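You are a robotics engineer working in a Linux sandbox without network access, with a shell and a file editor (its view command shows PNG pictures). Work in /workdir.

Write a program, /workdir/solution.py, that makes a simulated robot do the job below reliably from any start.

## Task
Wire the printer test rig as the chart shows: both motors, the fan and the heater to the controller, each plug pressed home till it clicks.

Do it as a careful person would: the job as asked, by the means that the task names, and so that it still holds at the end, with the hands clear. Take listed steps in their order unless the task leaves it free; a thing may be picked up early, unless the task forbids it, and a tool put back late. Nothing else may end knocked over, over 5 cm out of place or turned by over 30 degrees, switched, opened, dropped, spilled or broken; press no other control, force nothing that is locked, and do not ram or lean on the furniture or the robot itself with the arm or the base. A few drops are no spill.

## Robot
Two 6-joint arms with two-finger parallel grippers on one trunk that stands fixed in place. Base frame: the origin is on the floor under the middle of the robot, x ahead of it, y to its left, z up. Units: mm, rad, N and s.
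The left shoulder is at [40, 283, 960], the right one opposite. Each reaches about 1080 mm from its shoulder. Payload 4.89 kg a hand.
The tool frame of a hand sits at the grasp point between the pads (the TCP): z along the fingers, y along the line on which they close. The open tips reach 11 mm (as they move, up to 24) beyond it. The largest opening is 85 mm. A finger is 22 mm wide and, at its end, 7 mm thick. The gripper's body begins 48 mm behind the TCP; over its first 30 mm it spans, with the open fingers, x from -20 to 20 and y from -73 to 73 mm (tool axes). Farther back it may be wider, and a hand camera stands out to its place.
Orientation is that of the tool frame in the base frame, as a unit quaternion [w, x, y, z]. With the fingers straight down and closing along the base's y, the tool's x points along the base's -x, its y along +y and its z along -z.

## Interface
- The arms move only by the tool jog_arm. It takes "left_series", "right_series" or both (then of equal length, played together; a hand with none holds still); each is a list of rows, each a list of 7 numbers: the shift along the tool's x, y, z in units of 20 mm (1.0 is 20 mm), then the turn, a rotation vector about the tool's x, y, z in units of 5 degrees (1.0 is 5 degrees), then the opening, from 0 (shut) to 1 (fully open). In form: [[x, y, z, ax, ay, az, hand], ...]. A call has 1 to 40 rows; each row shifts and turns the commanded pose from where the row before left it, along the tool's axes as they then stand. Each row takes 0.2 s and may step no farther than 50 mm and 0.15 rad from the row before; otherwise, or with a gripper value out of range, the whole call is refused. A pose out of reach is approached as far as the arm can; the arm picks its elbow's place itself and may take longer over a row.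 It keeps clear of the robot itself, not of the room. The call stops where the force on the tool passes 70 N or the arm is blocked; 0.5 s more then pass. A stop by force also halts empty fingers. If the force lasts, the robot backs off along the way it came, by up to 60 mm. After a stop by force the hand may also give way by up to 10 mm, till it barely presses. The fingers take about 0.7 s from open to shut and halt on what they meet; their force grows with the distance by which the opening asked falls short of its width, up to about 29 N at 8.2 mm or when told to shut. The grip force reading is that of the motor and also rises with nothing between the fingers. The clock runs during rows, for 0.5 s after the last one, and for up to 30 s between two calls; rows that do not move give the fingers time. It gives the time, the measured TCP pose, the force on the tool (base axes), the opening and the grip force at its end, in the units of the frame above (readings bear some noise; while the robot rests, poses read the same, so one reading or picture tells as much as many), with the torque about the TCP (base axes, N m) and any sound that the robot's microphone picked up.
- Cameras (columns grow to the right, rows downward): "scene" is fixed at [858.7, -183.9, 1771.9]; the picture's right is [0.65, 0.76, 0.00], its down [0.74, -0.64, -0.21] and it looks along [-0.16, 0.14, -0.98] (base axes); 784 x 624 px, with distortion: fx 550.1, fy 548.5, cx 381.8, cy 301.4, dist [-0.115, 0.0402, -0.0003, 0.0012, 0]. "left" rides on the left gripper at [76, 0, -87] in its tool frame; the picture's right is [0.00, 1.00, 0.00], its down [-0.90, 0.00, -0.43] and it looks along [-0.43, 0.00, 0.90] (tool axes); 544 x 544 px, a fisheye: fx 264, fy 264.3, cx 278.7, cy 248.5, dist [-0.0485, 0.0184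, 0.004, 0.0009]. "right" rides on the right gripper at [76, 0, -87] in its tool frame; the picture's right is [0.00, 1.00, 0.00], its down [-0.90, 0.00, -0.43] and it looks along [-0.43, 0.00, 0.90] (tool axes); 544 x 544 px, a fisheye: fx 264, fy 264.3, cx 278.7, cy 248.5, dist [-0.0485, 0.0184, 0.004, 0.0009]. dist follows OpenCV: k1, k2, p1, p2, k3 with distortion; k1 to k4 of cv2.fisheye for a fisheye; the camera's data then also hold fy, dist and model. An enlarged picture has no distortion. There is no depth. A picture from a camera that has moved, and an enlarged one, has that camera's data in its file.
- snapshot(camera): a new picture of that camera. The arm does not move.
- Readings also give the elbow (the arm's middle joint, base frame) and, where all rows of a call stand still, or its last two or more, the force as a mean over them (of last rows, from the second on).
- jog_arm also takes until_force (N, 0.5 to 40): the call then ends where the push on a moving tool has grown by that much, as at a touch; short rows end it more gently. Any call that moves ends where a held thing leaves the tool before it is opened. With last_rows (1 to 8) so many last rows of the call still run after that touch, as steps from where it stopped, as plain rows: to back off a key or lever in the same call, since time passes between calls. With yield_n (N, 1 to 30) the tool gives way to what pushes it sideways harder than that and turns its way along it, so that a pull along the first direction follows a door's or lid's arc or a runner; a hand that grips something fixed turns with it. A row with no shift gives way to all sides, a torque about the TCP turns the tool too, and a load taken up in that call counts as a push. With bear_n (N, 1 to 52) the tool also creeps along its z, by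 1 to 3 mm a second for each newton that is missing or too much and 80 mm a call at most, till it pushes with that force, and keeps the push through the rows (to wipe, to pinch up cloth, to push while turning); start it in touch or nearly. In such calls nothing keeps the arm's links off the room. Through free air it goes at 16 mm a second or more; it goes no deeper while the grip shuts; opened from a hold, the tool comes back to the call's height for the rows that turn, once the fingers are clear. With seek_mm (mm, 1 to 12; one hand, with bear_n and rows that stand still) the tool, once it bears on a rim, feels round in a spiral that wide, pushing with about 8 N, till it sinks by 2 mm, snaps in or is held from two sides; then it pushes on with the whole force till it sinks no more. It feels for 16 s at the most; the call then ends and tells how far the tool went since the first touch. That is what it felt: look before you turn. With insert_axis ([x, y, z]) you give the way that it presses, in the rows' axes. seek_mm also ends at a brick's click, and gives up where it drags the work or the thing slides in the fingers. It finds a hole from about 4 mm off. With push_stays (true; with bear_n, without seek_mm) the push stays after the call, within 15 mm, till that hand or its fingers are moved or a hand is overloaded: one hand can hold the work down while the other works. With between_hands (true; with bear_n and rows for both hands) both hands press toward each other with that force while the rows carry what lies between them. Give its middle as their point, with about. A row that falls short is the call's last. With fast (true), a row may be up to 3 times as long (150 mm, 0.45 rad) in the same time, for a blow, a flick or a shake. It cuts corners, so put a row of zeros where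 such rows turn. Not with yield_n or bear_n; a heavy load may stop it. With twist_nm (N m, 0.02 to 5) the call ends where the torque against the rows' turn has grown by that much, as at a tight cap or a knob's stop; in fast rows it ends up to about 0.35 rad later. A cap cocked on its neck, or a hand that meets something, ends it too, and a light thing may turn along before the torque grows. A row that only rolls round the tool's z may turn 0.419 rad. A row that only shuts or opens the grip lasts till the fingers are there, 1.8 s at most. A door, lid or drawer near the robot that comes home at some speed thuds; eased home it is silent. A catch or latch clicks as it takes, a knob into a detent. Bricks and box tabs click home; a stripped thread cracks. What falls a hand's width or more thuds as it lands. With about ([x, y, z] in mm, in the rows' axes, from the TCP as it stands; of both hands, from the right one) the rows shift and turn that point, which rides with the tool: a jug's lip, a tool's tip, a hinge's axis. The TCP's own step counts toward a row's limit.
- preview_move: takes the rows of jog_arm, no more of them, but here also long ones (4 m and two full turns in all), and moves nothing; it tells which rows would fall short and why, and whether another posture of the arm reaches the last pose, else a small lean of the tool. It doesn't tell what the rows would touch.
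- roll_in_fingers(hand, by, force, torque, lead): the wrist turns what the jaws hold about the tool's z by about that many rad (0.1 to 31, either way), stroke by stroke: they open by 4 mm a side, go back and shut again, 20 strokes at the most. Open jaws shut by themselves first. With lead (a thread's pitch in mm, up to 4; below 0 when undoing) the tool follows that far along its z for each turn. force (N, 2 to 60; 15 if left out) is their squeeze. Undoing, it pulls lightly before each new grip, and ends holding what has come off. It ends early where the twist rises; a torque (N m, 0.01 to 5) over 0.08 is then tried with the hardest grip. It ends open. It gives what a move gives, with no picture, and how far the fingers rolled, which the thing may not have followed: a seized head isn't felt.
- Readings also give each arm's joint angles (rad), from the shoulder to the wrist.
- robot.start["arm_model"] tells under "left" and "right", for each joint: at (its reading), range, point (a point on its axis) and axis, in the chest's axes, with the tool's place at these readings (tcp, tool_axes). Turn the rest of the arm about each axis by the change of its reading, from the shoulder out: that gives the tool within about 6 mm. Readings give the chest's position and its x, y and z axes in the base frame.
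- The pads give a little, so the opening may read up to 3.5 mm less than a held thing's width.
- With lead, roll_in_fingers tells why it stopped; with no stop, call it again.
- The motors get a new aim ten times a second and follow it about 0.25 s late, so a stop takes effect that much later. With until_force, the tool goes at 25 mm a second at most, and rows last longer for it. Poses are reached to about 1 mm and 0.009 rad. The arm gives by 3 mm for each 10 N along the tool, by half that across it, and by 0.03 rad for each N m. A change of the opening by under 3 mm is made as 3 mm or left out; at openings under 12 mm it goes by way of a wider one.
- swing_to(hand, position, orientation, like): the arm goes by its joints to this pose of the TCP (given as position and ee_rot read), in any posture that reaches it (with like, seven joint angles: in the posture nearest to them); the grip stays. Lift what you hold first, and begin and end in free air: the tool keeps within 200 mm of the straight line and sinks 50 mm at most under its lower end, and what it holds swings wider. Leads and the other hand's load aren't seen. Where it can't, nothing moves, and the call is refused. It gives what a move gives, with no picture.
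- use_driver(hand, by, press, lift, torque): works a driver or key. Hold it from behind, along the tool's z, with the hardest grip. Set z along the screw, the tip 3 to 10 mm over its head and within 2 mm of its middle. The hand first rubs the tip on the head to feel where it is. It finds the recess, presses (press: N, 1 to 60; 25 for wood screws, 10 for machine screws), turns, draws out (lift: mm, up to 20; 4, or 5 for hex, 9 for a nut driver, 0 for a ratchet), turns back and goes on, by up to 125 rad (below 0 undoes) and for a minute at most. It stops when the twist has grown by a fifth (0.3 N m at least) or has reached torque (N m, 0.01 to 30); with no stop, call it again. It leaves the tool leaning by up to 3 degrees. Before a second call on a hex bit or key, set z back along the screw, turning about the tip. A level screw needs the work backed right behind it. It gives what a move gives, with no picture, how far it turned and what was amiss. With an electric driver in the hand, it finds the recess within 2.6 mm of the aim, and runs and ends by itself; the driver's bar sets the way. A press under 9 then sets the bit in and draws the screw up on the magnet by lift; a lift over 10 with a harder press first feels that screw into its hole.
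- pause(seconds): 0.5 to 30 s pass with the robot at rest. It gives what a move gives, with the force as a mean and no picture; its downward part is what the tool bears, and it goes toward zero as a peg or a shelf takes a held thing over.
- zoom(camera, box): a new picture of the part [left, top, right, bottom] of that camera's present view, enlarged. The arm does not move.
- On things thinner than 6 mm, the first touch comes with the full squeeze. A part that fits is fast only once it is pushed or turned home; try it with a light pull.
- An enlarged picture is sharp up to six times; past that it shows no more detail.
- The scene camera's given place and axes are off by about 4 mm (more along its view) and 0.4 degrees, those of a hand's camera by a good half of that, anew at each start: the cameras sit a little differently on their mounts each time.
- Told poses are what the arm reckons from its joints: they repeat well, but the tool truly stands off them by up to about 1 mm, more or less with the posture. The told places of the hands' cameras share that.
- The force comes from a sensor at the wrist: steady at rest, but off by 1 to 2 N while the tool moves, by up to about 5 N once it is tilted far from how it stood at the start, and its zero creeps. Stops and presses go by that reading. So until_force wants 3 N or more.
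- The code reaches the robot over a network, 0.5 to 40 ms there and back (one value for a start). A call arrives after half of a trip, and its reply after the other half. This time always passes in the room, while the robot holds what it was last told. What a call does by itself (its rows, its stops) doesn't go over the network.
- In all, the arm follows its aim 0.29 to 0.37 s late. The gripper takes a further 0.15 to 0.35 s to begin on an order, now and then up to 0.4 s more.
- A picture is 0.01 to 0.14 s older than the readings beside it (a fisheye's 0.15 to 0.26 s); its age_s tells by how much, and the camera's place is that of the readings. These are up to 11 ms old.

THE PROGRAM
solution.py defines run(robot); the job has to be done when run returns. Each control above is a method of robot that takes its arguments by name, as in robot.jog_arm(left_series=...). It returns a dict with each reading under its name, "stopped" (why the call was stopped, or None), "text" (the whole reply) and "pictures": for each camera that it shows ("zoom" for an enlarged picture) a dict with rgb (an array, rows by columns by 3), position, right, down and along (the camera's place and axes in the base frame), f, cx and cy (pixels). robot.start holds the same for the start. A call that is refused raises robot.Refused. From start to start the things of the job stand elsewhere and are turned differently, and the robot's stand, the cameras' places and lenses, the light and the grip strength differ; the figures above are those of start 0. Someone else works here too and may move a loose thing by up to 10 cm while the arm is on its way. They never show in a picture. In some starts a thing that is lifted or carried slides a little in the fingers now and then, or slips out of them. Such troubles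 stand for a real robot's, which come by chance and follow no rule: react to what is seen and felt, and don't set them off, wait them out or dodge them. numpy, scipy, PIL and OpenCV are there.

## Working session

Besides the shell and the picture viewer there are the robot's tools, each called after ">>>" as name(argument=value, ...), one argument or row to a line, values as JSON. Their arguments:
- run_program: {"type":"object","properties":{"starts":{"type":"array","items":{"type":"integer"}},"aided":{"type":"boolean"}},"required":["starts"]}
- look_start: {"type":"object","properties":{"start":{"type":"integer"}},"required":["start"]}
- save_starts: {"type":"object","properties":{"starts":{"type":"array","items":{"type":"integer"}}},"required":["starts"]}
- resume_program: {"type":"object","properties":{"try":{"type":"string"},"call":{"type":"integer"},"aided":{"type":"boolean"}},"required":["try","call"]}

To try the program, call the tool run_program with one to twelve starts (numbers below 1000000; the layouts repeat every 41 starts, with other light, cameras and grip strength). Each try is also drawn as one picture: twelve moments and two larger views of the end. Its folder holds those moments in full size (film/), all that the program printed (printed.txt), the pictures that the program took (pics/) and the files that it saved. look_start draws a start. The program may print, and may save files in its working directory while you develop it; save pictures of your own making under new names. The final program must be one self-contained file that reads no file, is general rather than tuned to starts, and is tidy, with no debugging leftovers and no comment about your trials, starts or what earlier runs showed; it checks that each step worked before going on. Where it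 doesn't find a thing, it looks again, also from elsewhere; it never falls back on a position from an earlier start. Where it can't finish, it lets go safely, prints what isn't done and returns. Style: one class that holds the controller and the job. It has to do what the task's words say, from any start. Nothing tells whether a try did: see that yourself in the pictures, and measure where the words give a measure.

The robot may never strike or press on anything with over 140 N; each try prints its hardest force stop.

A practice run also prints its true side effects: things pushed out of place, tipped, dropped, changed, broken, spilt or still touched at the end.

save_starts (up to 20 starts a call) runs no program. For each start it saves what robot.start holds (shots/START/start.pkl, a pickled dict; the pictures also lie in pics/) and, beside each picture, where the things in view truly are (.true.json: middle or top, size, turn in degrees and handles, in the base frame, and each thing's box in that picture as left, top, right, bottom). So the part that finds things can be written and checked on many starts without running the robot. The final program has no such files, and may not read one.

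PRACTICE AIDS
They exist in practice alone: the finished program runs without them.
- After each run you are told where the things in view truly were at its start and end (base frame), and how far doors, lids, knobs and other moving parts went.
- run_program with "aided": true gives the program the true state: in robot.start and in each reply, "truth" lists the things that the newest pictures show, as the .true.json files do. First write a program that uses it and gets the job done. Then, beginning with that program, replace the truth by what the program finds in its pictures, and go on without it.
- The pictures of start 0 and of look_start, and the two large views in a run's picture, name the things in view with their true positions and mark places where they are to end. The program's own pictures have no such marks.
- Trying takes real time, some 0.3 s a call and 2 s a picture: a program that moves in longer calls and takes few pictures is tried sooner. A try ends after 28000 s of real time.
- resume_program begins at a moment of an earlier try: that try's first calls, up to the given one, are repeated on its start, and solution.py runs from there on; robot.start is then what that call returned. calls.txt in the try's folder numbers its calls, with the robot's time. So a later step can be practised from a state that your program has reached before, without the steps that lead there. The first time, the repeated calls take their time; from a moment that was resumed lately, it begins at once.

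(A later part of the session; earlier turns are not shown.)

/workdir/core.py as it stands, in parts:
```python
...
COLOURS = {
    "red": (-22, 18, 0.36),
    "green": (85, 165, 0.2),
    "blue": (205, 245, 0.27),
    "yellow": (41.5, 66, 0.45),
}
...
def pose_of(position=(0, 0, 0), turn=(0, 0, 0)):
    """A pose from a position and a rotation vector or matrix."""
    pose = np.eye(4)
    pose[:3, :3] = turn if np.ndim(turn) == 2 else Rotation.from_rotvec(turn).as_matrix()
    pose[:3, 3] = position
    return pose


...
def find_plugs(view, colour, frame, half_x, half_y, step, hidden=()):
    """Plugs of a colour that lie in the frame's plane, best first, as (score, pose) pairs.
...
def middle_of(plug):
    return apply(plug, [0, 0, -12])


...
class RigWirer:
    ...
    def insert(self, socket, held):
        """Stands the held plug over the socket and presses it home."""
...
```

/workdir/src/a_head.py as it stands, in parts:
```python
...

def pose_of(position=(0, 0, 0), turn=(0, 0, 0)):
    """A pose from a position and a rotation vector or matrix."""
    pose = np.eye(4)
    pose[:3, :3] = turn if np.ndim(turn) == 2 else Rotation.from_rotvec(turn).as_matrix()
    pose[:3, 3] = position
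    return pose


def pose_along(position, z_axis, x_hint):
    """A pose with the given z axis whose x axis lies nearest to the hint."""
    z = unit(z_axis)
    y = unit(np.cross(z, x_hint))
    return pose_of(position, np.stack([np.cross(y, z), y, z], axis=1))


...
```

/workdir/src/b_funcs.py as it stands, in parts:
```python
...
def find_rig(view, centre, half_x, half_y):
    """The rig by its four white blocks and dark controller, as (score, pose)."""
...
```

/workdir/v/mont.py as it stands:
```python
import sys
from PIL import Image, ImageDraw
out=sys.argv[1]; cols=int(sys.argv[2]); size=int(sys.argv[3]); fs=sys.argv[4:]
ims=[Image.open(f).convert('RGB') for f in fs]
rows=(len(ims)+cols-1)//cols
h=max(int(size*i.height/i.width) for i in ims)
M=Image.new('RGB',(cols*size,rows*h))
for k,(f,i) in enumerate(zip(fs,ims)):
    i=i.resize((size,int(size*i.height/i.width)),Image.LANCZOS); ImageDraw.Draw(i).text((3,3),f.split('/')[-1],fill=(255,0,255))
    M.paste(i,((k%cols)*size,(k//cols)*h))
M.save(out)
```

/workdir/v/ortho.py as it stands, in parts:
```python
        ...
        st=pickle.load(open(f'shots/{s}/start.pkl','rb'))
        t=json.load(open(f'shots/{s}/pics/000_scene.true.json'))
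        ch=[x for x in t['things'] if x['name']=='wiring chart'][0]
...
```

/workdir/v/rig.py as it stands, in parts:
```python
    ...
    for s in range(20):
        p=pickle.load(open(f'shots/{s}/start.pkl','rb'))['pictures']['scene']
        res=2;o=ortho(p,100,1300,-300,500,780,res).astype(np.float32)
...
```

```bash
cd /workdir/runs/008_start0 && grep -v "^    [0-9]" log.txt | cut -c1-200 | head -150; ls d | grep png | wc -l
```

```text
> locate_rig #1
    pic v001_locate_rig
< find_rig [0.73,P[685.   82.5 780. ]z[  0   0 100]x[100   0   0]]
    pic v002_locate_rig
    adjust P[683.1  82.5 778.4]z[  0   0 100]x[100   0   0] [-0.   0.3 -0.5] [-0.1  0.  -0. ] [0.1 0.  0.1]
    pic v003_locate_rig
    adjust P[680.2  81.6 777.4]z[  0   0 100]x[100   0   0] [-0.7 -2.1 -1.2] [ 1.1 -0.3 -0.1] [0.1 0.1 0.1 0.  0.1 0.1]
    pic v004_locate_rig
    adjust P[679.9  81.9 779.1]z[  0   0 100]x[100   0   0] [-0.4 -1.1 -2.5] [ 2.1 -0.3 -0.2] [0.2 0.1 0.1 0.  0.  0.1 0.1 0.1 0.1]
    pic v005_locate_rig
    adjust P[679.9  81.8 780. ]z[  0   0 100]x[100   0   0] [-0.3 -1.4 -3.8] [ 0.7 -0.4 -1.1] [0.1 0.  0.1 0.  0.  0.1 0.1 0.1 0.1 0.2 0.2]
    pic v006_locate_rig
    adjust P[679.9  81.8 780.3]z[  0   0 100]x[100   0   0] [-0.5 -1.6 -4.3] [-0.1 -0.  -0.7] [0.  0.  0.1 0.  0.1 0.1 0.1 0.2 0.2 0.  0.2 0.2 0.1 0.1]
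    pic v007_locate_rig
    adjust P[679.9  81.8 780.3]z[  0   0 100]x[100   0   0] [-0.5 -1.6 -4.4] [-0.3 -0.  -0.7] [0.  0.  0.1 0.  0.1 0.1 0.1 0.2 0.2 0.  0.2 0.1 0.1 0.1 0.1 0.1]
    pic v008_locate_rig
    adjust P[680.   81.8 780.4]z[  0   0 100]x[100   0   0] [-0.7 -1.5 -4.5] [-0.2  0.2 -1. ] [0.  0.  0.1 0.1 0.2 0.1 0.2 0.2 0.2 0.  0.2 0.1 0.1 0.1 0.2 0.1 0.1 0.2]
> read_chart #23
    pic v009_read_chart
> connect [Y motor,controller] #26
> search Y motor #26
    pic v010_search
< search [P[332.8 -64.  747.4]z[-94 -34   0]x[  0   0 100],P[319.4 -22.  747.4]z[-94 -34   0]x[  0   0 100],P[370.2 -46.5 747.4]z[87 50  0]x[  0   0 100],P[358.4  -7.8 747.4]z[94 34  0]x[  0   0 100]]
> measure Y motor P[358.4  -7.8 747.4]z[94 34  0]x[  0   0 100] #29
    pic v011_measure
    pic v012_measure
< fit_plug [P[348.4  -6.3 731.2]z[ 72  42 -56]x[60  5 80],0.30]
< fit_plug [P[355.4  -4.6 729.8]z[88 46 13]x[-22  15  97],0.16]
< fit_plug [P[348.4  -6.3 731.1]z[ 72  42 -56]x[60  5 80],0.29]
< fit_plug [P[347.7  -9.3 733.1]z[ 61  26 -74]x[72 19 66],0.49]
< fit_plug [P[358.8  -3.4 723.3]z[95 32  1]x[-9 26 96],0.28]
< fit_plug [P[348.4  -6.3 731. ]z[ 72  42 -56]x[60  5 80],0.29]
< fit_plug [P[354.7  -1.7 732.1]z[71 58 39]x[-37 -15  92],0.17]
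< fit_plug [P[352.9  -6.  736.4]z[80 43 43]x[-44  -7  89],0.22]
< fit_plug [P[351.6  -5.7 734.7]z[87 45 20]x[ -9 -25  96],0.24]
! measure Setback("the plug's outline is unclear")
! connect Setback("the plug's outline is unclear")
> connect [Y motor,controller] #37
> search Y motor #37
    pic v013_search
< search [P[319.4 -22.  747.4]z[-94 -34   0]x[  0   0 100],P[334.3 -63.3 747.4]z[-94 -34   0]x[  0   0 100],P[359.   -9.9 747.4]z[98 17  0]x[  0   0 100]]
> measure Y motor P[359.   -9.9 747.4]z[98 17  0]x[  0   0 100] #40
    pic v014_measure
    pic v015_measure
< fit_plug [P[348.   -6.3 731.8]z[ 72  41 -56]x[60  5 80],0.30]
< fit_plug [P[356.   -3.4 729.1]z[86 49 17]x[-29  19  94],0.14]
< fit_plug [P[348.8  -5.8 730.5]z[ 72  42 -55]x[59  4 81],0.27]
< fit_plug [P[350.5  -4.7 728. ]z[ 73  45 -52]x[57  3 82],0.27]
< fit_plug [P[356.7  -4.2 726.1]z[95 32 -2]x[-5 21 98],0.29]
< fit_plug [P[348.1  -6.2 731.4]z[ 72  42 -56]x[60  4 80],0.28]
< fit_plug [P[353.8  -2.1 734.9]z[66 55 52]x[-48 -23  85],0.23]
< fit_plug [P[354.2  -2.1 732.4]z[74 58 34]x[-35  -9  93],0.21]
< fit_plug [P[352.5  -4.4 731.6]z[87 49  5]x[  5 -19  98],0.20]
! measure Setback("the plug's outline is unclear")
! connect Setback("the plug's outline is unclear")
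> connect [X motor,controller] #48
> search X motor #48
    pic v016_search
< search [P[ 403.6 -117.8  747.4]z[-94  34   0]x[  0   0 100],P[ 390.5 -160.   747.4]z[-94  34   0]x[  0   0 100],P[ 428.6 -177.   747.4]z[ 87 -50   0]x[  0   0 100]]
> measure X motor P[ 403.6 -117.8  747.4]z[-94  34   0]x[  0   0 100] #51
    pic v017_measure
    pic v018_measure
< fit_plug [P[ 402.7 -118.   747.9]z[-96  29   0]x[  0   0 100],0.98]
< measure P[ 402.7 -118.   747.9]z[-96  29   0]x[  0   0 100]
> plan_grasp X motor P[ 402.7 -118.   747.9]z[-96  29   0]x[  0   0 100] [X motor,controller] #57
< plan_grasp [P[ 431.9 -126.7  764.7]z[-79  23 -57]x[-55  16  82],P[ 3.7  0.  34.6]z[57  0 82]x[ 82   0 -57]]
> take X motor P[ 402.7 -118.   747.9]z[-96  29   0]x[  0   0 100] [P[ 431.9 -126.7  764.7]z[-79  23 -57]x[-55  16  82],P[ 3.7  0.  34.6]z[57  0 82]x[ 82   0 -57]] #57
    pic v019_take
< fit_plug [P[ 402.7 -118.2  747.9]z[-96  28   0]x[  0   0 100],0.97]
> check_hold X motor P[ 3.3  0.  34. ]z[57  0 82]x[ 82   0 -57] #63
    pic v020_check_hold
< check_hold P[ 3.3  0.  34. ]z[57  0 82]x[ 82   0 -57]
< take P[ 3.3  0.  34. ]z[57  0 82]x[ 82   0 -57]
> insert [X motor,controller] P[ 3.3  0.  34. ]z[57  0 82]x[ 82   0 -57] #65
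> check_hold X motor P[ 3.3  0.  34. ]z[57  0 82]x[ 82   0 -57] #67
    pic v021_check_hold
< check_hold P[ 3.3  0.  34. ]z[57  0 82]x[ 82   0 -57]
> check_hold X motor P[ 3.3  0.  34. ]z[57  0 82]x[ 82   0 -57] #71
    pic v022_check_hold
< check_hold P[ 3.3  0.  34. ]z[57  0 82]x[ 82   0 -57]
> check_hold X motor P[ 3.3  0.  34. ]z[57  0 82]x[ 82   0 -57] #76
    pic v023_check_hold
< check_hold P[ 3.3  0.  34. ]z[57  0 82]x[ 82   0 -57]
> connect [Y motor,device] #80
> search Y motor #80
    pic v024_search
< search [P[319.4 -22.  747.4]z[-94 -34   0]x[  0   0 100],P[334.3 -64.  747.4]z[-94 -34   0]x[  0   0 100],P[358.4  -7.8 747.4]z[94 34  0]x[  0   0 100]]
> measure Y motor P[358.4  -7.8 747.4]z[94 34  0]x[  0   0 100] #83
    pic v025_measure
    pic v026_measure
< fit_plug [P[349.4  -5.3 729.5]z[ 72  45 -53]x[58  3 81],0.28]
< fit_plug [P[356.   -3.4 726.9]z[ 87  47 -14]x[-4 36 93],0.15]
< fit_plug [P[349.2  -5.4 729.8]z[ 72  44 -54]x[59  3 81],0.28]
< fit_plug [P[349.9  -4.9 728.7]z[ 72  46 -52]x[58  3 82],0.26]
< fit_plug [P[357.9  -3.3 722.9]z[ 91  35 -21]x[11 29 95],0.30]
< fit_plug [P[348.   -6.1 731.3]z[ 71  43 -56]x[60  4 80],0.28]
< fit_plug [P[353.8  -2.1 734.4]z[67 56 48]x[-45 -21  87],0.24]
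< fit_plug [P[354.2  -1.9 733. ]z[70 57 42]x[-40 -17  90],0.24]
< fit_plug [P[352.7  -4.  730.5]z[86 51  3]x[  7 -18  98],0.19]
! measure Setback("the plug's outline is unclear")
! connect Setback("the plug's outline is unclear")
> connect [Y motor,device] #91
> search Y motor #91
    pic v027_search
< search [P[319.4 -22.  747.4]z[-94 -34   0]x[  0   0 100],P[334.2 -63.1 747.4]z[-94 -34   0]x[  0   0 100],P[359.7 -11.4 747.4]z[98 17  0]x[  0   0 100]]
> measure Y motor P[359.7 -11.4 747.4]z[98 17  0]x[  0   0 100] #94
    pic v028_measure
    pic v029_measure
< fit_plug [P[352.7 -14.8 730.8]z[ 86  -3 -51]x[51 11 85],0.23]
< fit_plug [P[359.6 -13.2 727.2]z[95 29 -6]x[-8 45 89],0.34]
< fit_plug [P[363.7 -14.3 724.6]z[90  4 43]x[-41 -24  88],0.20]
< fit_plug [P[354.5 -14.1 727.7]z[ 87  18 -47]x[44 17 88],0.36]
< fit_plug [P[359.3 -13.2 727.4]z[95 29 -7]x[-7 45 89],0.33]
< fit_plug [P[365.4 -12.7 718.7]z[ 93  22 -29]x[ 37 -52  77],0.33]
< fit_plug [P[360.8 -13.4 729.1]z[86  9 51]x[-49 -13  86],0.28]
< fit_plug [P[362.1 -14.5 727.6]z[86  2 50]x[-50  10  86],0.27]
< fit_plug [P[362.2 -13.5 726.9]z[88  8 46]x[-45 -14  88],0.26]
! measure Setback("the plug's outline is unclear")
! connect Setback("the plug's outline is unclear")
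> connect [X motor,device] #102
> search X motor #102
    pic v030_search
< search [P[ 491.9 -122.3  747.4]z[-87 -50   0]x[  0   0 100],P[684.  141.4 747.4]z[-50  87   0]x[  0   0 100],P[708.2 106.8 747.4]z[ 64 -77   0]x[  0   0 100],P[708.3 102.  747.4]z[  0 100   0]x[  0 
> measure X motor P[684.  141.4 747.4]z[-50  87   0]x[  0   0 100] #105
    pic v031_measure
! measure Setback('the plug is not where it was seen')
! connect Setback('the plug is not where it was seen')
> connect [X motor,device] #110
> search X motor #110
    pic v032_search
< search [P[ 491.9 -122.3  747.4]z[-87 -50   0]x[  0   0 100],P[684.9 141.6 747.4]z[-50  87   0]x[  0   0 100],P[708.2 107.5 747.4]z[ 64 -77   0]x[  0   0 100],P[712.7  78.5 747.4]z[ 34 -94   0]x[  0 
> measure X motor P[684.9 141.6 747.4]z[-50  87   0]x[  0   0 100] #113
    pic v033_measure
! measure Setback('the plug is not where it was seen')
! connect Setback('the plug is not where it was seen')
> connect [fan,device] #118
> search fan #118
    pic v034_search
< search [P[1016.  -104.1  747.4]z[94 34  0]x[  0   0 100],P[1031.3 -144.9  747.4]z[94 34  0]x[  0   0 100],P[1193.2   -6.1  747.4]z[-64 -77   0]x[  0   0 100],P[1134.8  128.5  747.4]z[-94 -34   0]x[ 
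> measure fan P[1134.8  128.5  747.4]z[-94 -34   0]x[  0   0 100] #121
! measure Setback('no place for the camera')
! connect Setback('no place for the camera')
> connect [fan,device] #123
> search fan #123
    pic v035_search
< search [P[1014.8 -104.4  747.4]z[94 34  0]x[  0   0 100],P[1031.3 -144.9  747.4]z[94 34  0]x[  0   0 100],P[1135.   127.3  747.4]z[-94 -34   0]x[  0   0 100],P[1217.6   18.2  747.4]z[77 64  0]x[  0 
> measure fan P[1135.   127.3  747.4]z[-94 -34   0]x[  0   0 100] #126
! measure Setback('no place for the camera')
! connect Setback('no place for the camera')
> connect [fan,controller] #128
55
```

View /workdir/runs/008_start0/film.png

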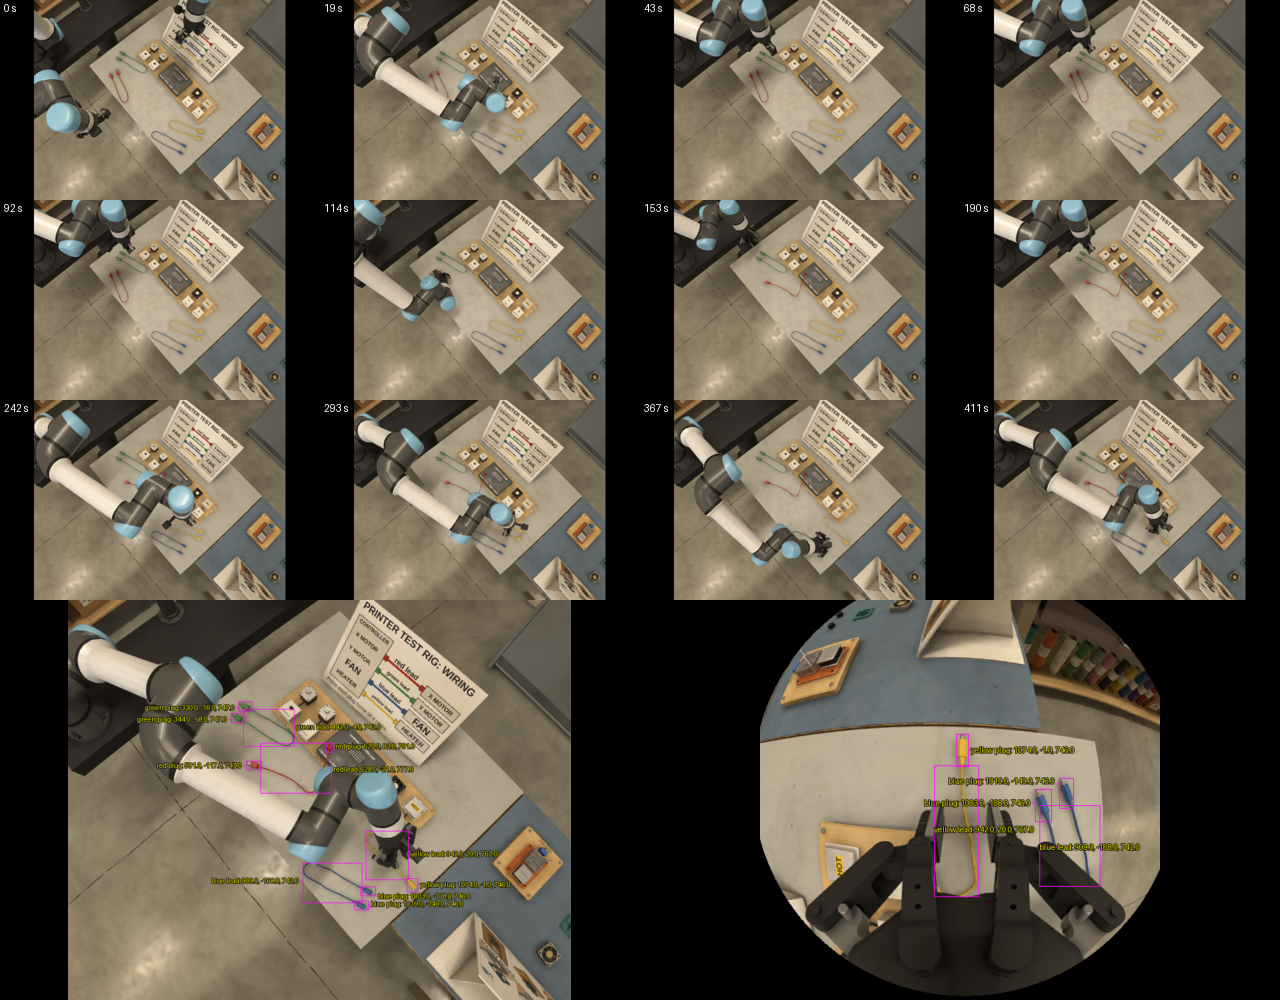

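```bash
cd /workdir/runs/008_start0 && ls d/*.png | tr '\n' ' ' && python3 ../../v/mont.py /tmp/m.png 3 520 d/v010*.png d/v011*.png d/v012*.png d/v030*.png d/v034*.png d/v009*.png; sed -n '/heater,device/,$p' log.txt | cut -c1-220 | head -70
```

```text
d/v001_locate_rig.png d/v002_locate_rig.png d/v003_locate_rig.png d/v004_locate_rig.png d/v005_locate_rig.png d/v006_locate_rig.png d/v007_locate_rig.png d/v008_locate_rig.png d/v009_read_chart.png d/v010_search.png d/v011_measure.png d/v012_measure.png d/v013_search.png d/v014_measure.png d/v015_measure.png d/v016_search.png d/v017_measure.png d/v018_measure.png d/v019_take.png d/v020_check_hold.png d/v021_check_hold.png d/v022_check_hold.png d/v023_check_hold.png d/v024_search.png d/v025_measure.png d/v026_measure.png d/v027_search.png d/v028_measure.png d/v029_measure.png d/v030_search.png d/v031_measure.png d/v032_search.png d/v033_measure.png d/v034_search.png d/v035_search.png d/v036_search.png d/v037_search.png d/v038_search.png d/v039_measure.png d/v040_measure.png d/v041_take.png d/v042_check_hold.png d/v043_check_hold.png d/v044_check_hold.png d/v045_check_hold.png d/v046_search.png d/v047_measure.png d/v048_measure.png d/v049_measure.png d/v050_measure.png d/v051_search.png d/v052_measure.png d/v053_measure.png d/v054_measure.png d/v055_measure.png > connect [heater,device] #138
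> search heater #138
    139 t277.1 P[868.6 -42.  997.4]z[ 16   7 -98]x[   1 -100   -7] F [-0.4  0.5  0. ] w 30.9 
    pic v038_search
< search [P[1020.1   26.5  747.4]z[87 50  0]x[  0   0 100],P[1039.8  -12.1  747.4]z[87 50  0]x[  0   0 100],P[1003.5  -33.   747.4]z[-87 -50   0]x[  0   0 100],P[983.5   6.2 747.4]z[-87 -50   0]x[  0   0 100]]
> measure heater P[1020.1   26.5  747.4]z[87 50  0]x[  0   0 100] #141
    142 t292.8 P[936.3 -19.4 845. ]z[ 30  16 -94]x[81 47 34] F [-0.5  1.2  0.5] w 30.9 
    pic v039_measure
    145 t296.6 P[916.7 -31.2 785.1]z[ 62  35 -71]x[61 35 71] F [-0.5  1.7 -0.1] w 30.9 
    pic v040_measure
< fit_plug [P[1017.3   25.4  746.3]z[89 45  0]x[  0   0 100],0.99]
< measure P[1017.3   25.4  746.3]z[89 45  0]x[  0   0 100]
> plan_grasp heater P[1017.3   25.4  746.3]z[89 45  0]x[  0   0 100] [heater,device] #147
< plan_grasp [P[990.6  11.8 765.6]z[ 68  35 -64]x[57 29 77],P[ 4.5  0.  35.3]z[64  0 77]x[ 77   0 -64]]
> take heater P[1017.3   25.4  746.3]z[89 45  0]x[  0   0 100] [P[990.6  11.8 765.6]z[ 68  35 -64]x[57 29 77],P[ 4.5  0.  35.3]z[64  0 77]x[ 77   0 -64]] #147
    148 t299.6 P[990.1  11.5 795.7]z[ 68  35 -64]x[57 29 77] F [-0.9  1.9 -0.2] w 30.9 
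    pic v041_take
< fit_plug [P[1017.3   25.5  746.3]z[89 45  0]x[  0   0 100],0.92]
    151 t302.4 P[991.1  12.2 772. ]z[ 68  34 -65]x[58 29 76] F [-0.5  2.   0.3] w 30.9 {'until_force': 6}
    152 t303.9 P[990.3  11.3 765.5]z[ 68  35 -65]x[58 30 76] F [-0.2  2.2  0.4] w 30.9 {'until_force': 4}
    153 t306.0 P[990.2  11.3 765.6]z[ 68  35 -64]x[57 29 77] F [0.  2.4 0.7] w 14.1 
> check_hold heater P[ 5.1  0.  35.7]z[64  0 77]x[ 77   0 -64] #153
    pic v042_check_hold
< check_hold P[ 5.1  0.  35.7]z[64  0 77]x[ 77   0 -64]
< take P[ 5.1  0.  35.7]z[64  0 77]x[ 77   0 -64]
> insert [heater,device] P[ 5.1  0.  35.7]z[64  0 77]x[ 77   0 -64] #155
    156 t308.8 P[990.3  11.7 834.8]z[ 68  35 -65]x[58 30 76] F [-0.4  2.1 -0.7] w 14.1 
    157 t316.5 P[911.  -27.3 870.5]z[ 12  64 -76]x[-13 -75 -65] F [1.2 0.1 0.4] w 14.1 
> check_hold heater P[ 5.1  0.  35.7]z[64  0 77]x[ 77   0 -64] #157
    pic v043_check_hold
< check_hold P[ 5.1  0.  35.7]z[64  0 77]x[ 77   0 -64]
    160 t319.5 P[912.   63.  855.9]z[ 11  63 -77]x[-14 -75 -64] F [ 0.2 -0.3  0.5] w 14.1 
    161 t321.0 P[911.3  62.3 826.3]z[ 11  63 -77]x[-14 -76 -64] F [ 0.5 -0.1  0.8] w 14.1 
> check_hold heater P[ 5.1  0.  35.7]z[64  0 77]x[ 77   0 -64] #161
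    pic v044_check_hold
< check_hold P[ 5.1  0.  35.7]z[64  0 77]x[ 77   0 -64]
    164 t322.9 P[912.   63.3 824.1]z[ 11  63 -77]x[-13 -75 -64] F [0.3 0.2 0.9] w 14.1 
    165 t325.0 P[912.2  62.6 818.1]z[ 12  64 -76]x[-13 -75 -65] F [0.7 0.7 2. ] w 14.1 {'until_force': 5} stopped in row 8 (right hand): the force on the tool changed by as much as was asked; the commanded pose now lies 
    166 t329.0 P[912.3  61.5 809.2]z[ 11  69 -72]x[-12 -71 -69] F [-0.5  0.9  4.2] w 14.1 {'bear_n': 24, 'seek_mm': 5} the right tool went since the first touch: [0.2, -0.9, -8.7] heard: snap stopped in row 3 (right hand
> check_hold heater P[ 5.1  0.  35.7]z[64  0 77]x[ 77   0 -64] #166
    pic v045_check_hold
< check_hold P[ 5.1  0.  35.7]z[64  0 77]x[ 77   0 -64]
    169 t331.9 P[913.2  61.8 808.7]z[ 10  68 -73]x[-12 -71 -69] F [0.6 0.  0.9] w 27.6 
    170 t334.6 P[907.5 -19.2 900.5]z[ 11  68 -72]x[-12 -71 -69] F [0.5 0.6 0.4] w 27.6 
> connect [heater,controller] #170
> search heater #170
    171 t336.5 P[868.7 -42.5 997.5]z[ 16   7 -98]x[   1 -100   -7] F [-0.4  0.7 -0.2] w 27.6 
    pic v046_search
< search [P[1088.4   -2.1  747.4]z[100   0   0]x[  0   0 100],P[1046.4   -2.8  747.4]z[-100    0    0]x[  0   0 100]]
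> measure heater P[1088.4   -2.1  747.4]z[100   0   0]x[  0   0 100] #173
    174 t347.2 P[979.9 -15.7 831.2]z[ 47  12 -87]x[88 -4 47] F [-0.8  0.9 -0.1] w 27.6 
    pic v047_measure
    177 t349.8 P[977.7   2.2 800.7]z[ 59  -5 -81]x[81  4 58] F [-1.   1.2 -0.3] w 27.6 
    pic v048_measure
< fit_plug [P[1085.4   -0.8  746.4]z[100   0   0]x[  0   0 100],0.96]
< measure P[1085.4   -0.8  746.4]z[100   0   0]x[  0   0 100]
> plan_grasp heater P[1085.4   -0.8  746.4]z[100   0   0]x[  0   0 100] [heater,controller] #179
> measure heater P[1046.4   -2.8  747.4]z[-100    0    0]x[  0   0 100] #179
    180 t357.4 P[1025.   -44.4  865.4]z[ 57  32 -75]x[-81   7 -58] F [-0.5  1.6  0. ] w 27.6 
    pic v049_measure
    183 t363.3 P[998.6 -88.5 784.4]z[ 41  57 -71]x[41 58 70] F [0.4 1.  0.9] w 27.6 
    pic v050_measure
< fit_plug [P[1046.5   -7.8  746.4]z[-94 -34   0]x[  0   0 100],0.29]
< fit_plug [P[1046.4   -7.9  746.5]z[-93 -36   4]x[  3   3 100],0.26]
< fit_plug [P[1044.3   -8.5  747.3]z[-94 -34   1]x[ 28 -76  59],0.25]
< fit_plug [P[1042.8  -10.   751.2]z[-93 -36   8]x[  7   6 100],0.20]
< fit_plug [P[1046.    -5.9  742.5]z[-95 -27 -15]x[-17   3  99],0.24]
< fit_plug [P[1045.    -7.3  744.7]z[-95 -30 -11]x[ 18 -78  60],0.26]
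< fit_plug [P[1044.8   -7.6  745. ]z[-95 -31 -11]x[-13   4  99],0.25]
< fit_plug [P[1046.3   -1.1  757.2]z[-91   3  42]x[42  5 90],0.32]
```

View /tmp/m.png

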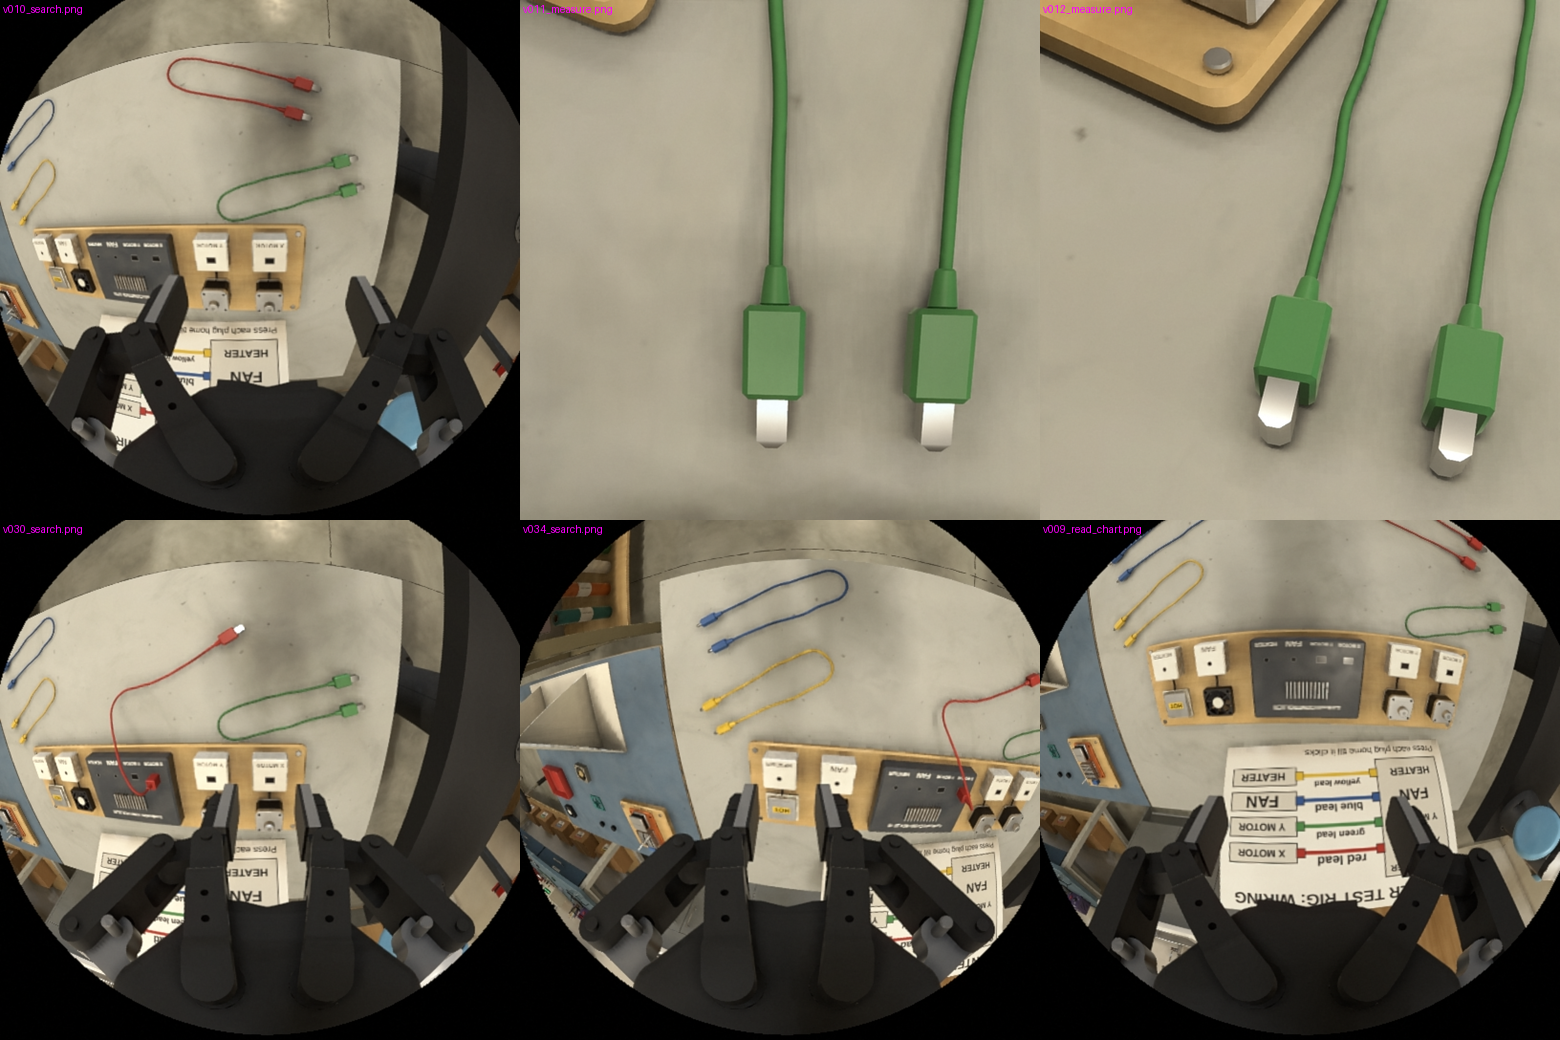

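```bash
cd /workdir && cat > v/dv.py <<'E'
import sys, pickle, glob, numpy as np, cv2
sys.path.insert(0, '/workdir')
from core import *
np.set_printoptions(precision=1, suppress=True, linewidth=200)
def load(p):
    p = p[:-4] if p.endswith(('.png', '.pkl')) else p
    v = pickle.load(open(p + '.pkl', 'rb'))
    v['rgb'] = cv2.imread(p + '.png')[..., ::-1].copy()
    v['smooth'] = cv2.GaussianBlur(v['rgb'].astype(np.float32), (0, 0), 1.0)
    v['name'] = p
    return v
def fmt(v): return f"P{v[:3,3]}z{(v[:3,2]*100).round().astype(int)}x{(v[:3,0]*100).round().astype(int)}"
E
cat > /tmp/t1.py <<'E'
import sys; sys.path.insert(0,'/workdir/v')
from dv import *
import time
for n in ('010','030','034','046'):
    v = load(glob.glob(f'/workdir/runs/008_start0/d/v{n}*.png')[0])
    side = -1 if n < '031' else 1
    fr = v['rig'] @ pose_of((side*230,-115,-33))
    for c in COLOURS:
        t=time.time()
        r = find_plugs(v, c, fr, 330, 270, 1.5)
        print(n, c, [(round(s,2), middle_of(p)[:2].round()) for s,p in r], round(time.time()-t,2))
E
python3 /tmp/t1.py; python3 - <<'E'
import json
print(open('/workdir/shots/0/pics/000_scene.true.json').read()[:1500])
E
```

```text
010 red [(0.96, array([ 415., -122.])), (0.95, array([ 401., -164.])), (0.72, array([ 418., -168.]))] 1.82
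010 green [(0.97, array([344., -60.])), (0.97, array([331., -18.])), (0.74, array([360., -52.])), (0.74, array([347., -12.]))] 1.75
010 blue [] 1.7
010 yellow [] 1.62
030 red [(0.92, array([ 502., -116.])), (0.92, array([642., 103.])), (0.84, array([652., 118.])), (0.81, array([690., 132.]))] 1.68
030 green [(0.97, array([345., -59.])), (0.96, array([331., -18.])), (0.75, array([348., -13.])), (0.74, array([361., -51.]))] 1.43
030 blue [] 0.86
030 yellow [] 0.85
034 red [(0.68, array([610.,  61.])), (0.68, array([582., 122.])), (0.67, array([591.,  94.])), (0.56, array([595., 111.]))] 0.88
034 green [(0.99, array([1231., -208.]))] 0.86
034 blue [(0.96, array([1005., -108.])), (0.95, array([1020., -149.])), (0.93, array([1201.,    3.])), (0.91, array([1146.,  133.]))] 1.29
034 yellow [(0.9, array([1010.,   21.])), (0.87, array([1030.,  -18.])), (0.76, array([994.,  13.])), (0.75, array([1015.,  -26.]))] 1.62
046 red [(0.71, array([592.,  93.])), (0.67, array([610.,  61.])), (0.66, array([582., 121.])), (0.56, array([596., 109.]))] 1.64
046 green [(0.99, array([1231., -208.]))] 1.56
046 blue [(0.97, array([1004., -109.])), (0.94, array([1020., -149.])), (0.88, array([1145.,   -6.])), (0.87, array([1149.,  132.]))] 1.66
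046 yellow [(0.94, array([924., 112.])), (0.93, array([1076.,   -2.])), (0.81, array([929., 129.])), (0.79, array([1058.,   -3.]))] 1.63
{"time_s": 0.0, "things": [{"name": "red lead", "centre": [513.0, -173.0, 743.0], "corners": [[578.0, -211.0, 742.0], [587.0, -181.0, 742.0], [433.0, -127.0, 747.0], [421.0, -169.0, 747.0]], "top_z": 747.0, "box": [244, 236, 294, 320]}, {"name": "red plug", "centre": [400.0, -163.0, 747.0], "size": [15.0, 16.0, 47.0], "yaw": -17.0, "tilt": 90, "foot_top_z": [740.0, 755.0], "box": [233, 224, 247, 246]}, {"name": "red plug", "centre": [413.0, -121.0, 747.0], "size": [15.0, 16.0, 47.0], "yaw": -8.0, "tilt": 90, "foot_top_z": [740.0, 755.0], "box": [255, 215, 267, 237]}, {"name": "green lead", "centre": [443.0, -4.0, 743.0], "corners": [[365.0, -51.0, 747.0], [517.0, 1.0, 742.0], [511.0, 32.0, 742.0], [351.0, -10.0, 747.0]], "top_z": 747.0, "box": [273, 170, 352, 228]}, {"name": "green plug", "centre": [344.0, -58.0, 747.0], "size": [15.0, 16.0, 47.0], "yaw": 16.0, "tilt": 90, "foot_top_z": [740.0, 755.0], "box": [254, 176, 274, 191]}, {"name": "green plug", "centre": [330.0, -16.0, 747.0], "size": [15.0, 16.0, 47.0], "yaw": -179.0, "tilt": 90, "foot_top_z": [740.0, 755.0], "box": [266, 158, 286, 173]}, {"name": "blue lead", "centre": [909.0, -168.0, 742.0], "corners": [[843.0, -210.0, 742.0], [1001.0, -156.0, 746.0], [985.0, -115.0, 746.0], [833.0, -182.0, 742.0]], "top_z": 746.0, "box": [366, 409, 458, 472]}, {"name": "blue plug", "centre": [1019.0, -149.0, 746.0], "size": [12.0, 14.0, 44.0], "yaw": 159.0, "tilt": 90, "foot_top_z": [740.0, 752.0], "box": [446, 469, 468, 483]}, 
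```

```bash
cd /workdir/runs/008_start0 && python3 ../../v/mont.py /tmp/m.png 5 310 d/v019*.png d/v02[0-3]*.png d/v04[1-5]*.png; sed -n '/> take X/,/connect .Y motor,device/p' log.txt | grep "^    [0-9]" | cut -c1-420
```

```text
    58 t108.0 P[ 432.4 -126.9  795. ]z[-79  23 -57]x[-55  17  82] F [ 1.4 -1.9  0.3] w 29.7 
    61 t110.7 P[ 432.  -127.2  770.8]z[-79  23 -57]x[-55  16  82] F [ 0.9 -2.   0.7] w 29.7 {'until_force': 6}
    62 t112.2 P[ 431.3 -126.5  764.8]z[-78  23 -58]x[-55  16  82] F [ 1.  -2.4  0.8] w 29.7 {'until_force': 4}
    63 t114.3 P[ 431.3 -126.5  764.7]z[-78  23 -58]x[-55  16  82] F [ 0.8 -2.5  0.9] w 15.9 
    66 t117.1 P[ 431.6 -126.4  835.1]z[-78  23 -58]x[-55  16  82] F [ 1.  -1.8 -0.2] w 15.9 
    67 t120.6 P[603.8  -8.3 869.4]z[ 57   0 -82]x[-82   0 -57] F [-0.6  1.5 -0.5] w 15.9 
    70 t123.6 P[602.7  82.2 855.1]z[ 57   0 -82]x[-82   0 -57] F [-0.5  1.2 -0.4] w 15.9 
    71 t124.9 P[603.2  81.6 828.3]z[ 57   0 -82]x[-82   0 -57] F [-0.9  2.2  0.1] w 15.9 
    74 t126.8 P[603.   81.7 826. ]z[ 57   0 -82]x[-82   0 -57] F [-0.8  1.4  0.1] w 15.9 
    75 t128.9 P[603.3  81.9 819.4]z[ 57   0 -82]x[-82   0 -57] F [-0.8  1.5  0.9] w 15.9 {'until_force': 5} stopped in row 8 (right hand): the force on the tool changed by as much as was asked; the commanded pose now lies on the row's line, as far along as t
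    76 t132.3 P[601.8  81.7 808.9]z[ 61   0 -79]x[-79   1 -61] F [0.7 1.  2. ] w 15.9 {'bear_n': 24, 'seek_mm': 5} the right tool went since the first touch: [-1.3, -0.1, -9.8] heard: snap stopped in row 3 (right hand): it sank and bears again, or is held from two sides; the commanded pose is now the measured one
    79 t135.3 P[601.9  81.7 808.9]z[ 61   0 -79]x[-79   1 -61] F [-0.4  1.6  0.3] w 27.9 
    80 t137.8 P[574.3  32.1 904.3]z[ 61   0 -79]x[-79   0 -61] F [-0.7  2.  -0.7] w 27.9 
```

View /tmp/m.png

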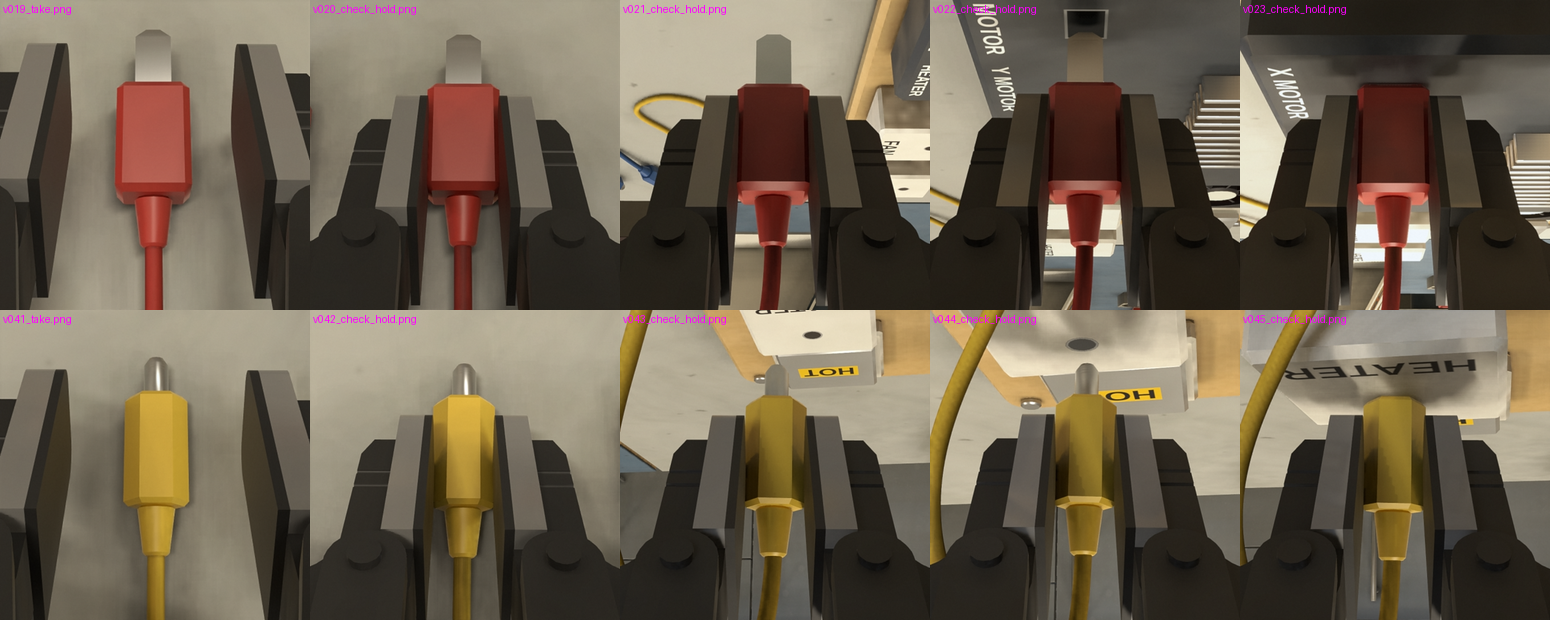

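```bash
cd /workdir && cat > /tmp/t2.py <<'E'
import sys; sys.path.insert(0,'/workdir/v')
from dv import *
import json
out=np.full((1500,1600,3),255,np.uint8)
COL={'red':(0,0,220),'green':(0,160,0),'blue':(220,60,0),'yellow':(0,190,220)}
rigs={}
for s in range(20):
    st=pickle.load(open(f'shots/{s}/start.pkl','rb'))
    p=st['pictures']['scene']
    v=dict(p,pose=pose_along(p['position'],p['along'],p['right']))
    sc,rig=find_rig(v,np.array([680,70,780.]),250,280)
    rigs[s]=rig
    th=json.load(open(f'shots/{s}/pics/000_scene.true.json'))['things']
    ox,oy=(s%4)*400+200,(s//4)*300+130
    P=lambda q:(int(ox+(q[0]-rig[0,3])*.42),int(oy-(q[1]-rig[1,3])*.42))
    r=rig[:2,3]
    cv2.rectangle(out,P(r+(-285,-40)),P(r+(285,120)),(120,120,120),1)
    cv2.putText(out,f'{s} rig {r.round()}',(ox-190,oy-100),0,.5,(0,0,0))
    for t in th:
        c=t['name'].split()[0]
        if c not in COL: continue
        if 'corners' in t:
            q=np.array([P(a) for a in t['corners']]); cv2.polylines(out,[q],True,COL[c],1)
        else: cv2.circle(out,P(t['centre']),4,COL[c],-1)
    print(s,r.round(),[(t['name'][0],int(t['centre'][0]-r[0]),int(t['centre'][1]-r[1])) for t in th if 'plug' in t['name'] and t['centre'][1]-r[1]>-85])
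pickle.dump(rigs,open('v/rigs.pkl','wb'))
cv2.imwrite('/tmp/m.png',out)
E
python3 /tmp/t2.py
```

```text
0 [685.  82.] [('y', 322, -62)]
1 [682. -42.] [('g', -190, -61), ('y', 264, -78)]
2 [630.  70.] [('g', -243, -82), ('y', 348, -61)]
3 [638.  62.] [('g', -366, 8), ('g', -370, 52), ('y', 196, -74)]
4 [638.  58.] [('g', -351, -71)]
5 [628. -32.] [('g', -365, -63), ('g', -356, -20), ('y', 293, -73)]
6 [678.  68.] [('g', -313, -70), ('g', -335, -32)]
7 [690. 168.] [('g', -359, -60)]
8 [632.  62.] [('g', -169, -84), ('y', 319, -72)]
9 [625.  82.] [('g', -338, -66), ('g', -342, -22)]
10 [685. 168.] [('y', 322, -41), ('y', 329, 1)]
11 [632.  -2.] [('g', -362, -80), ('y', 312, -82)]
12 [625.  70.] [('g', -207, -77), ('y', 237, -81)]
13 [622.  72.] [('y', 280, -83)]
14 [678.  92.] []
15 [622.  80.] [('r', -374, -63), ('g', -350, -18), ('g', -358, 25)]
16 [642.  28.] [('g', -382, 4), ('g', -383, 48), ('y', 204, -84)]
17 [622.  85.] [('y', 337, -72)]
18 [630.  88.] [('g', -300, -82)]
19 [635.  68.] [('g', -339, -71), ('g', -359, -32), ('y', 327, -78), ('y', 328, -34)]
```

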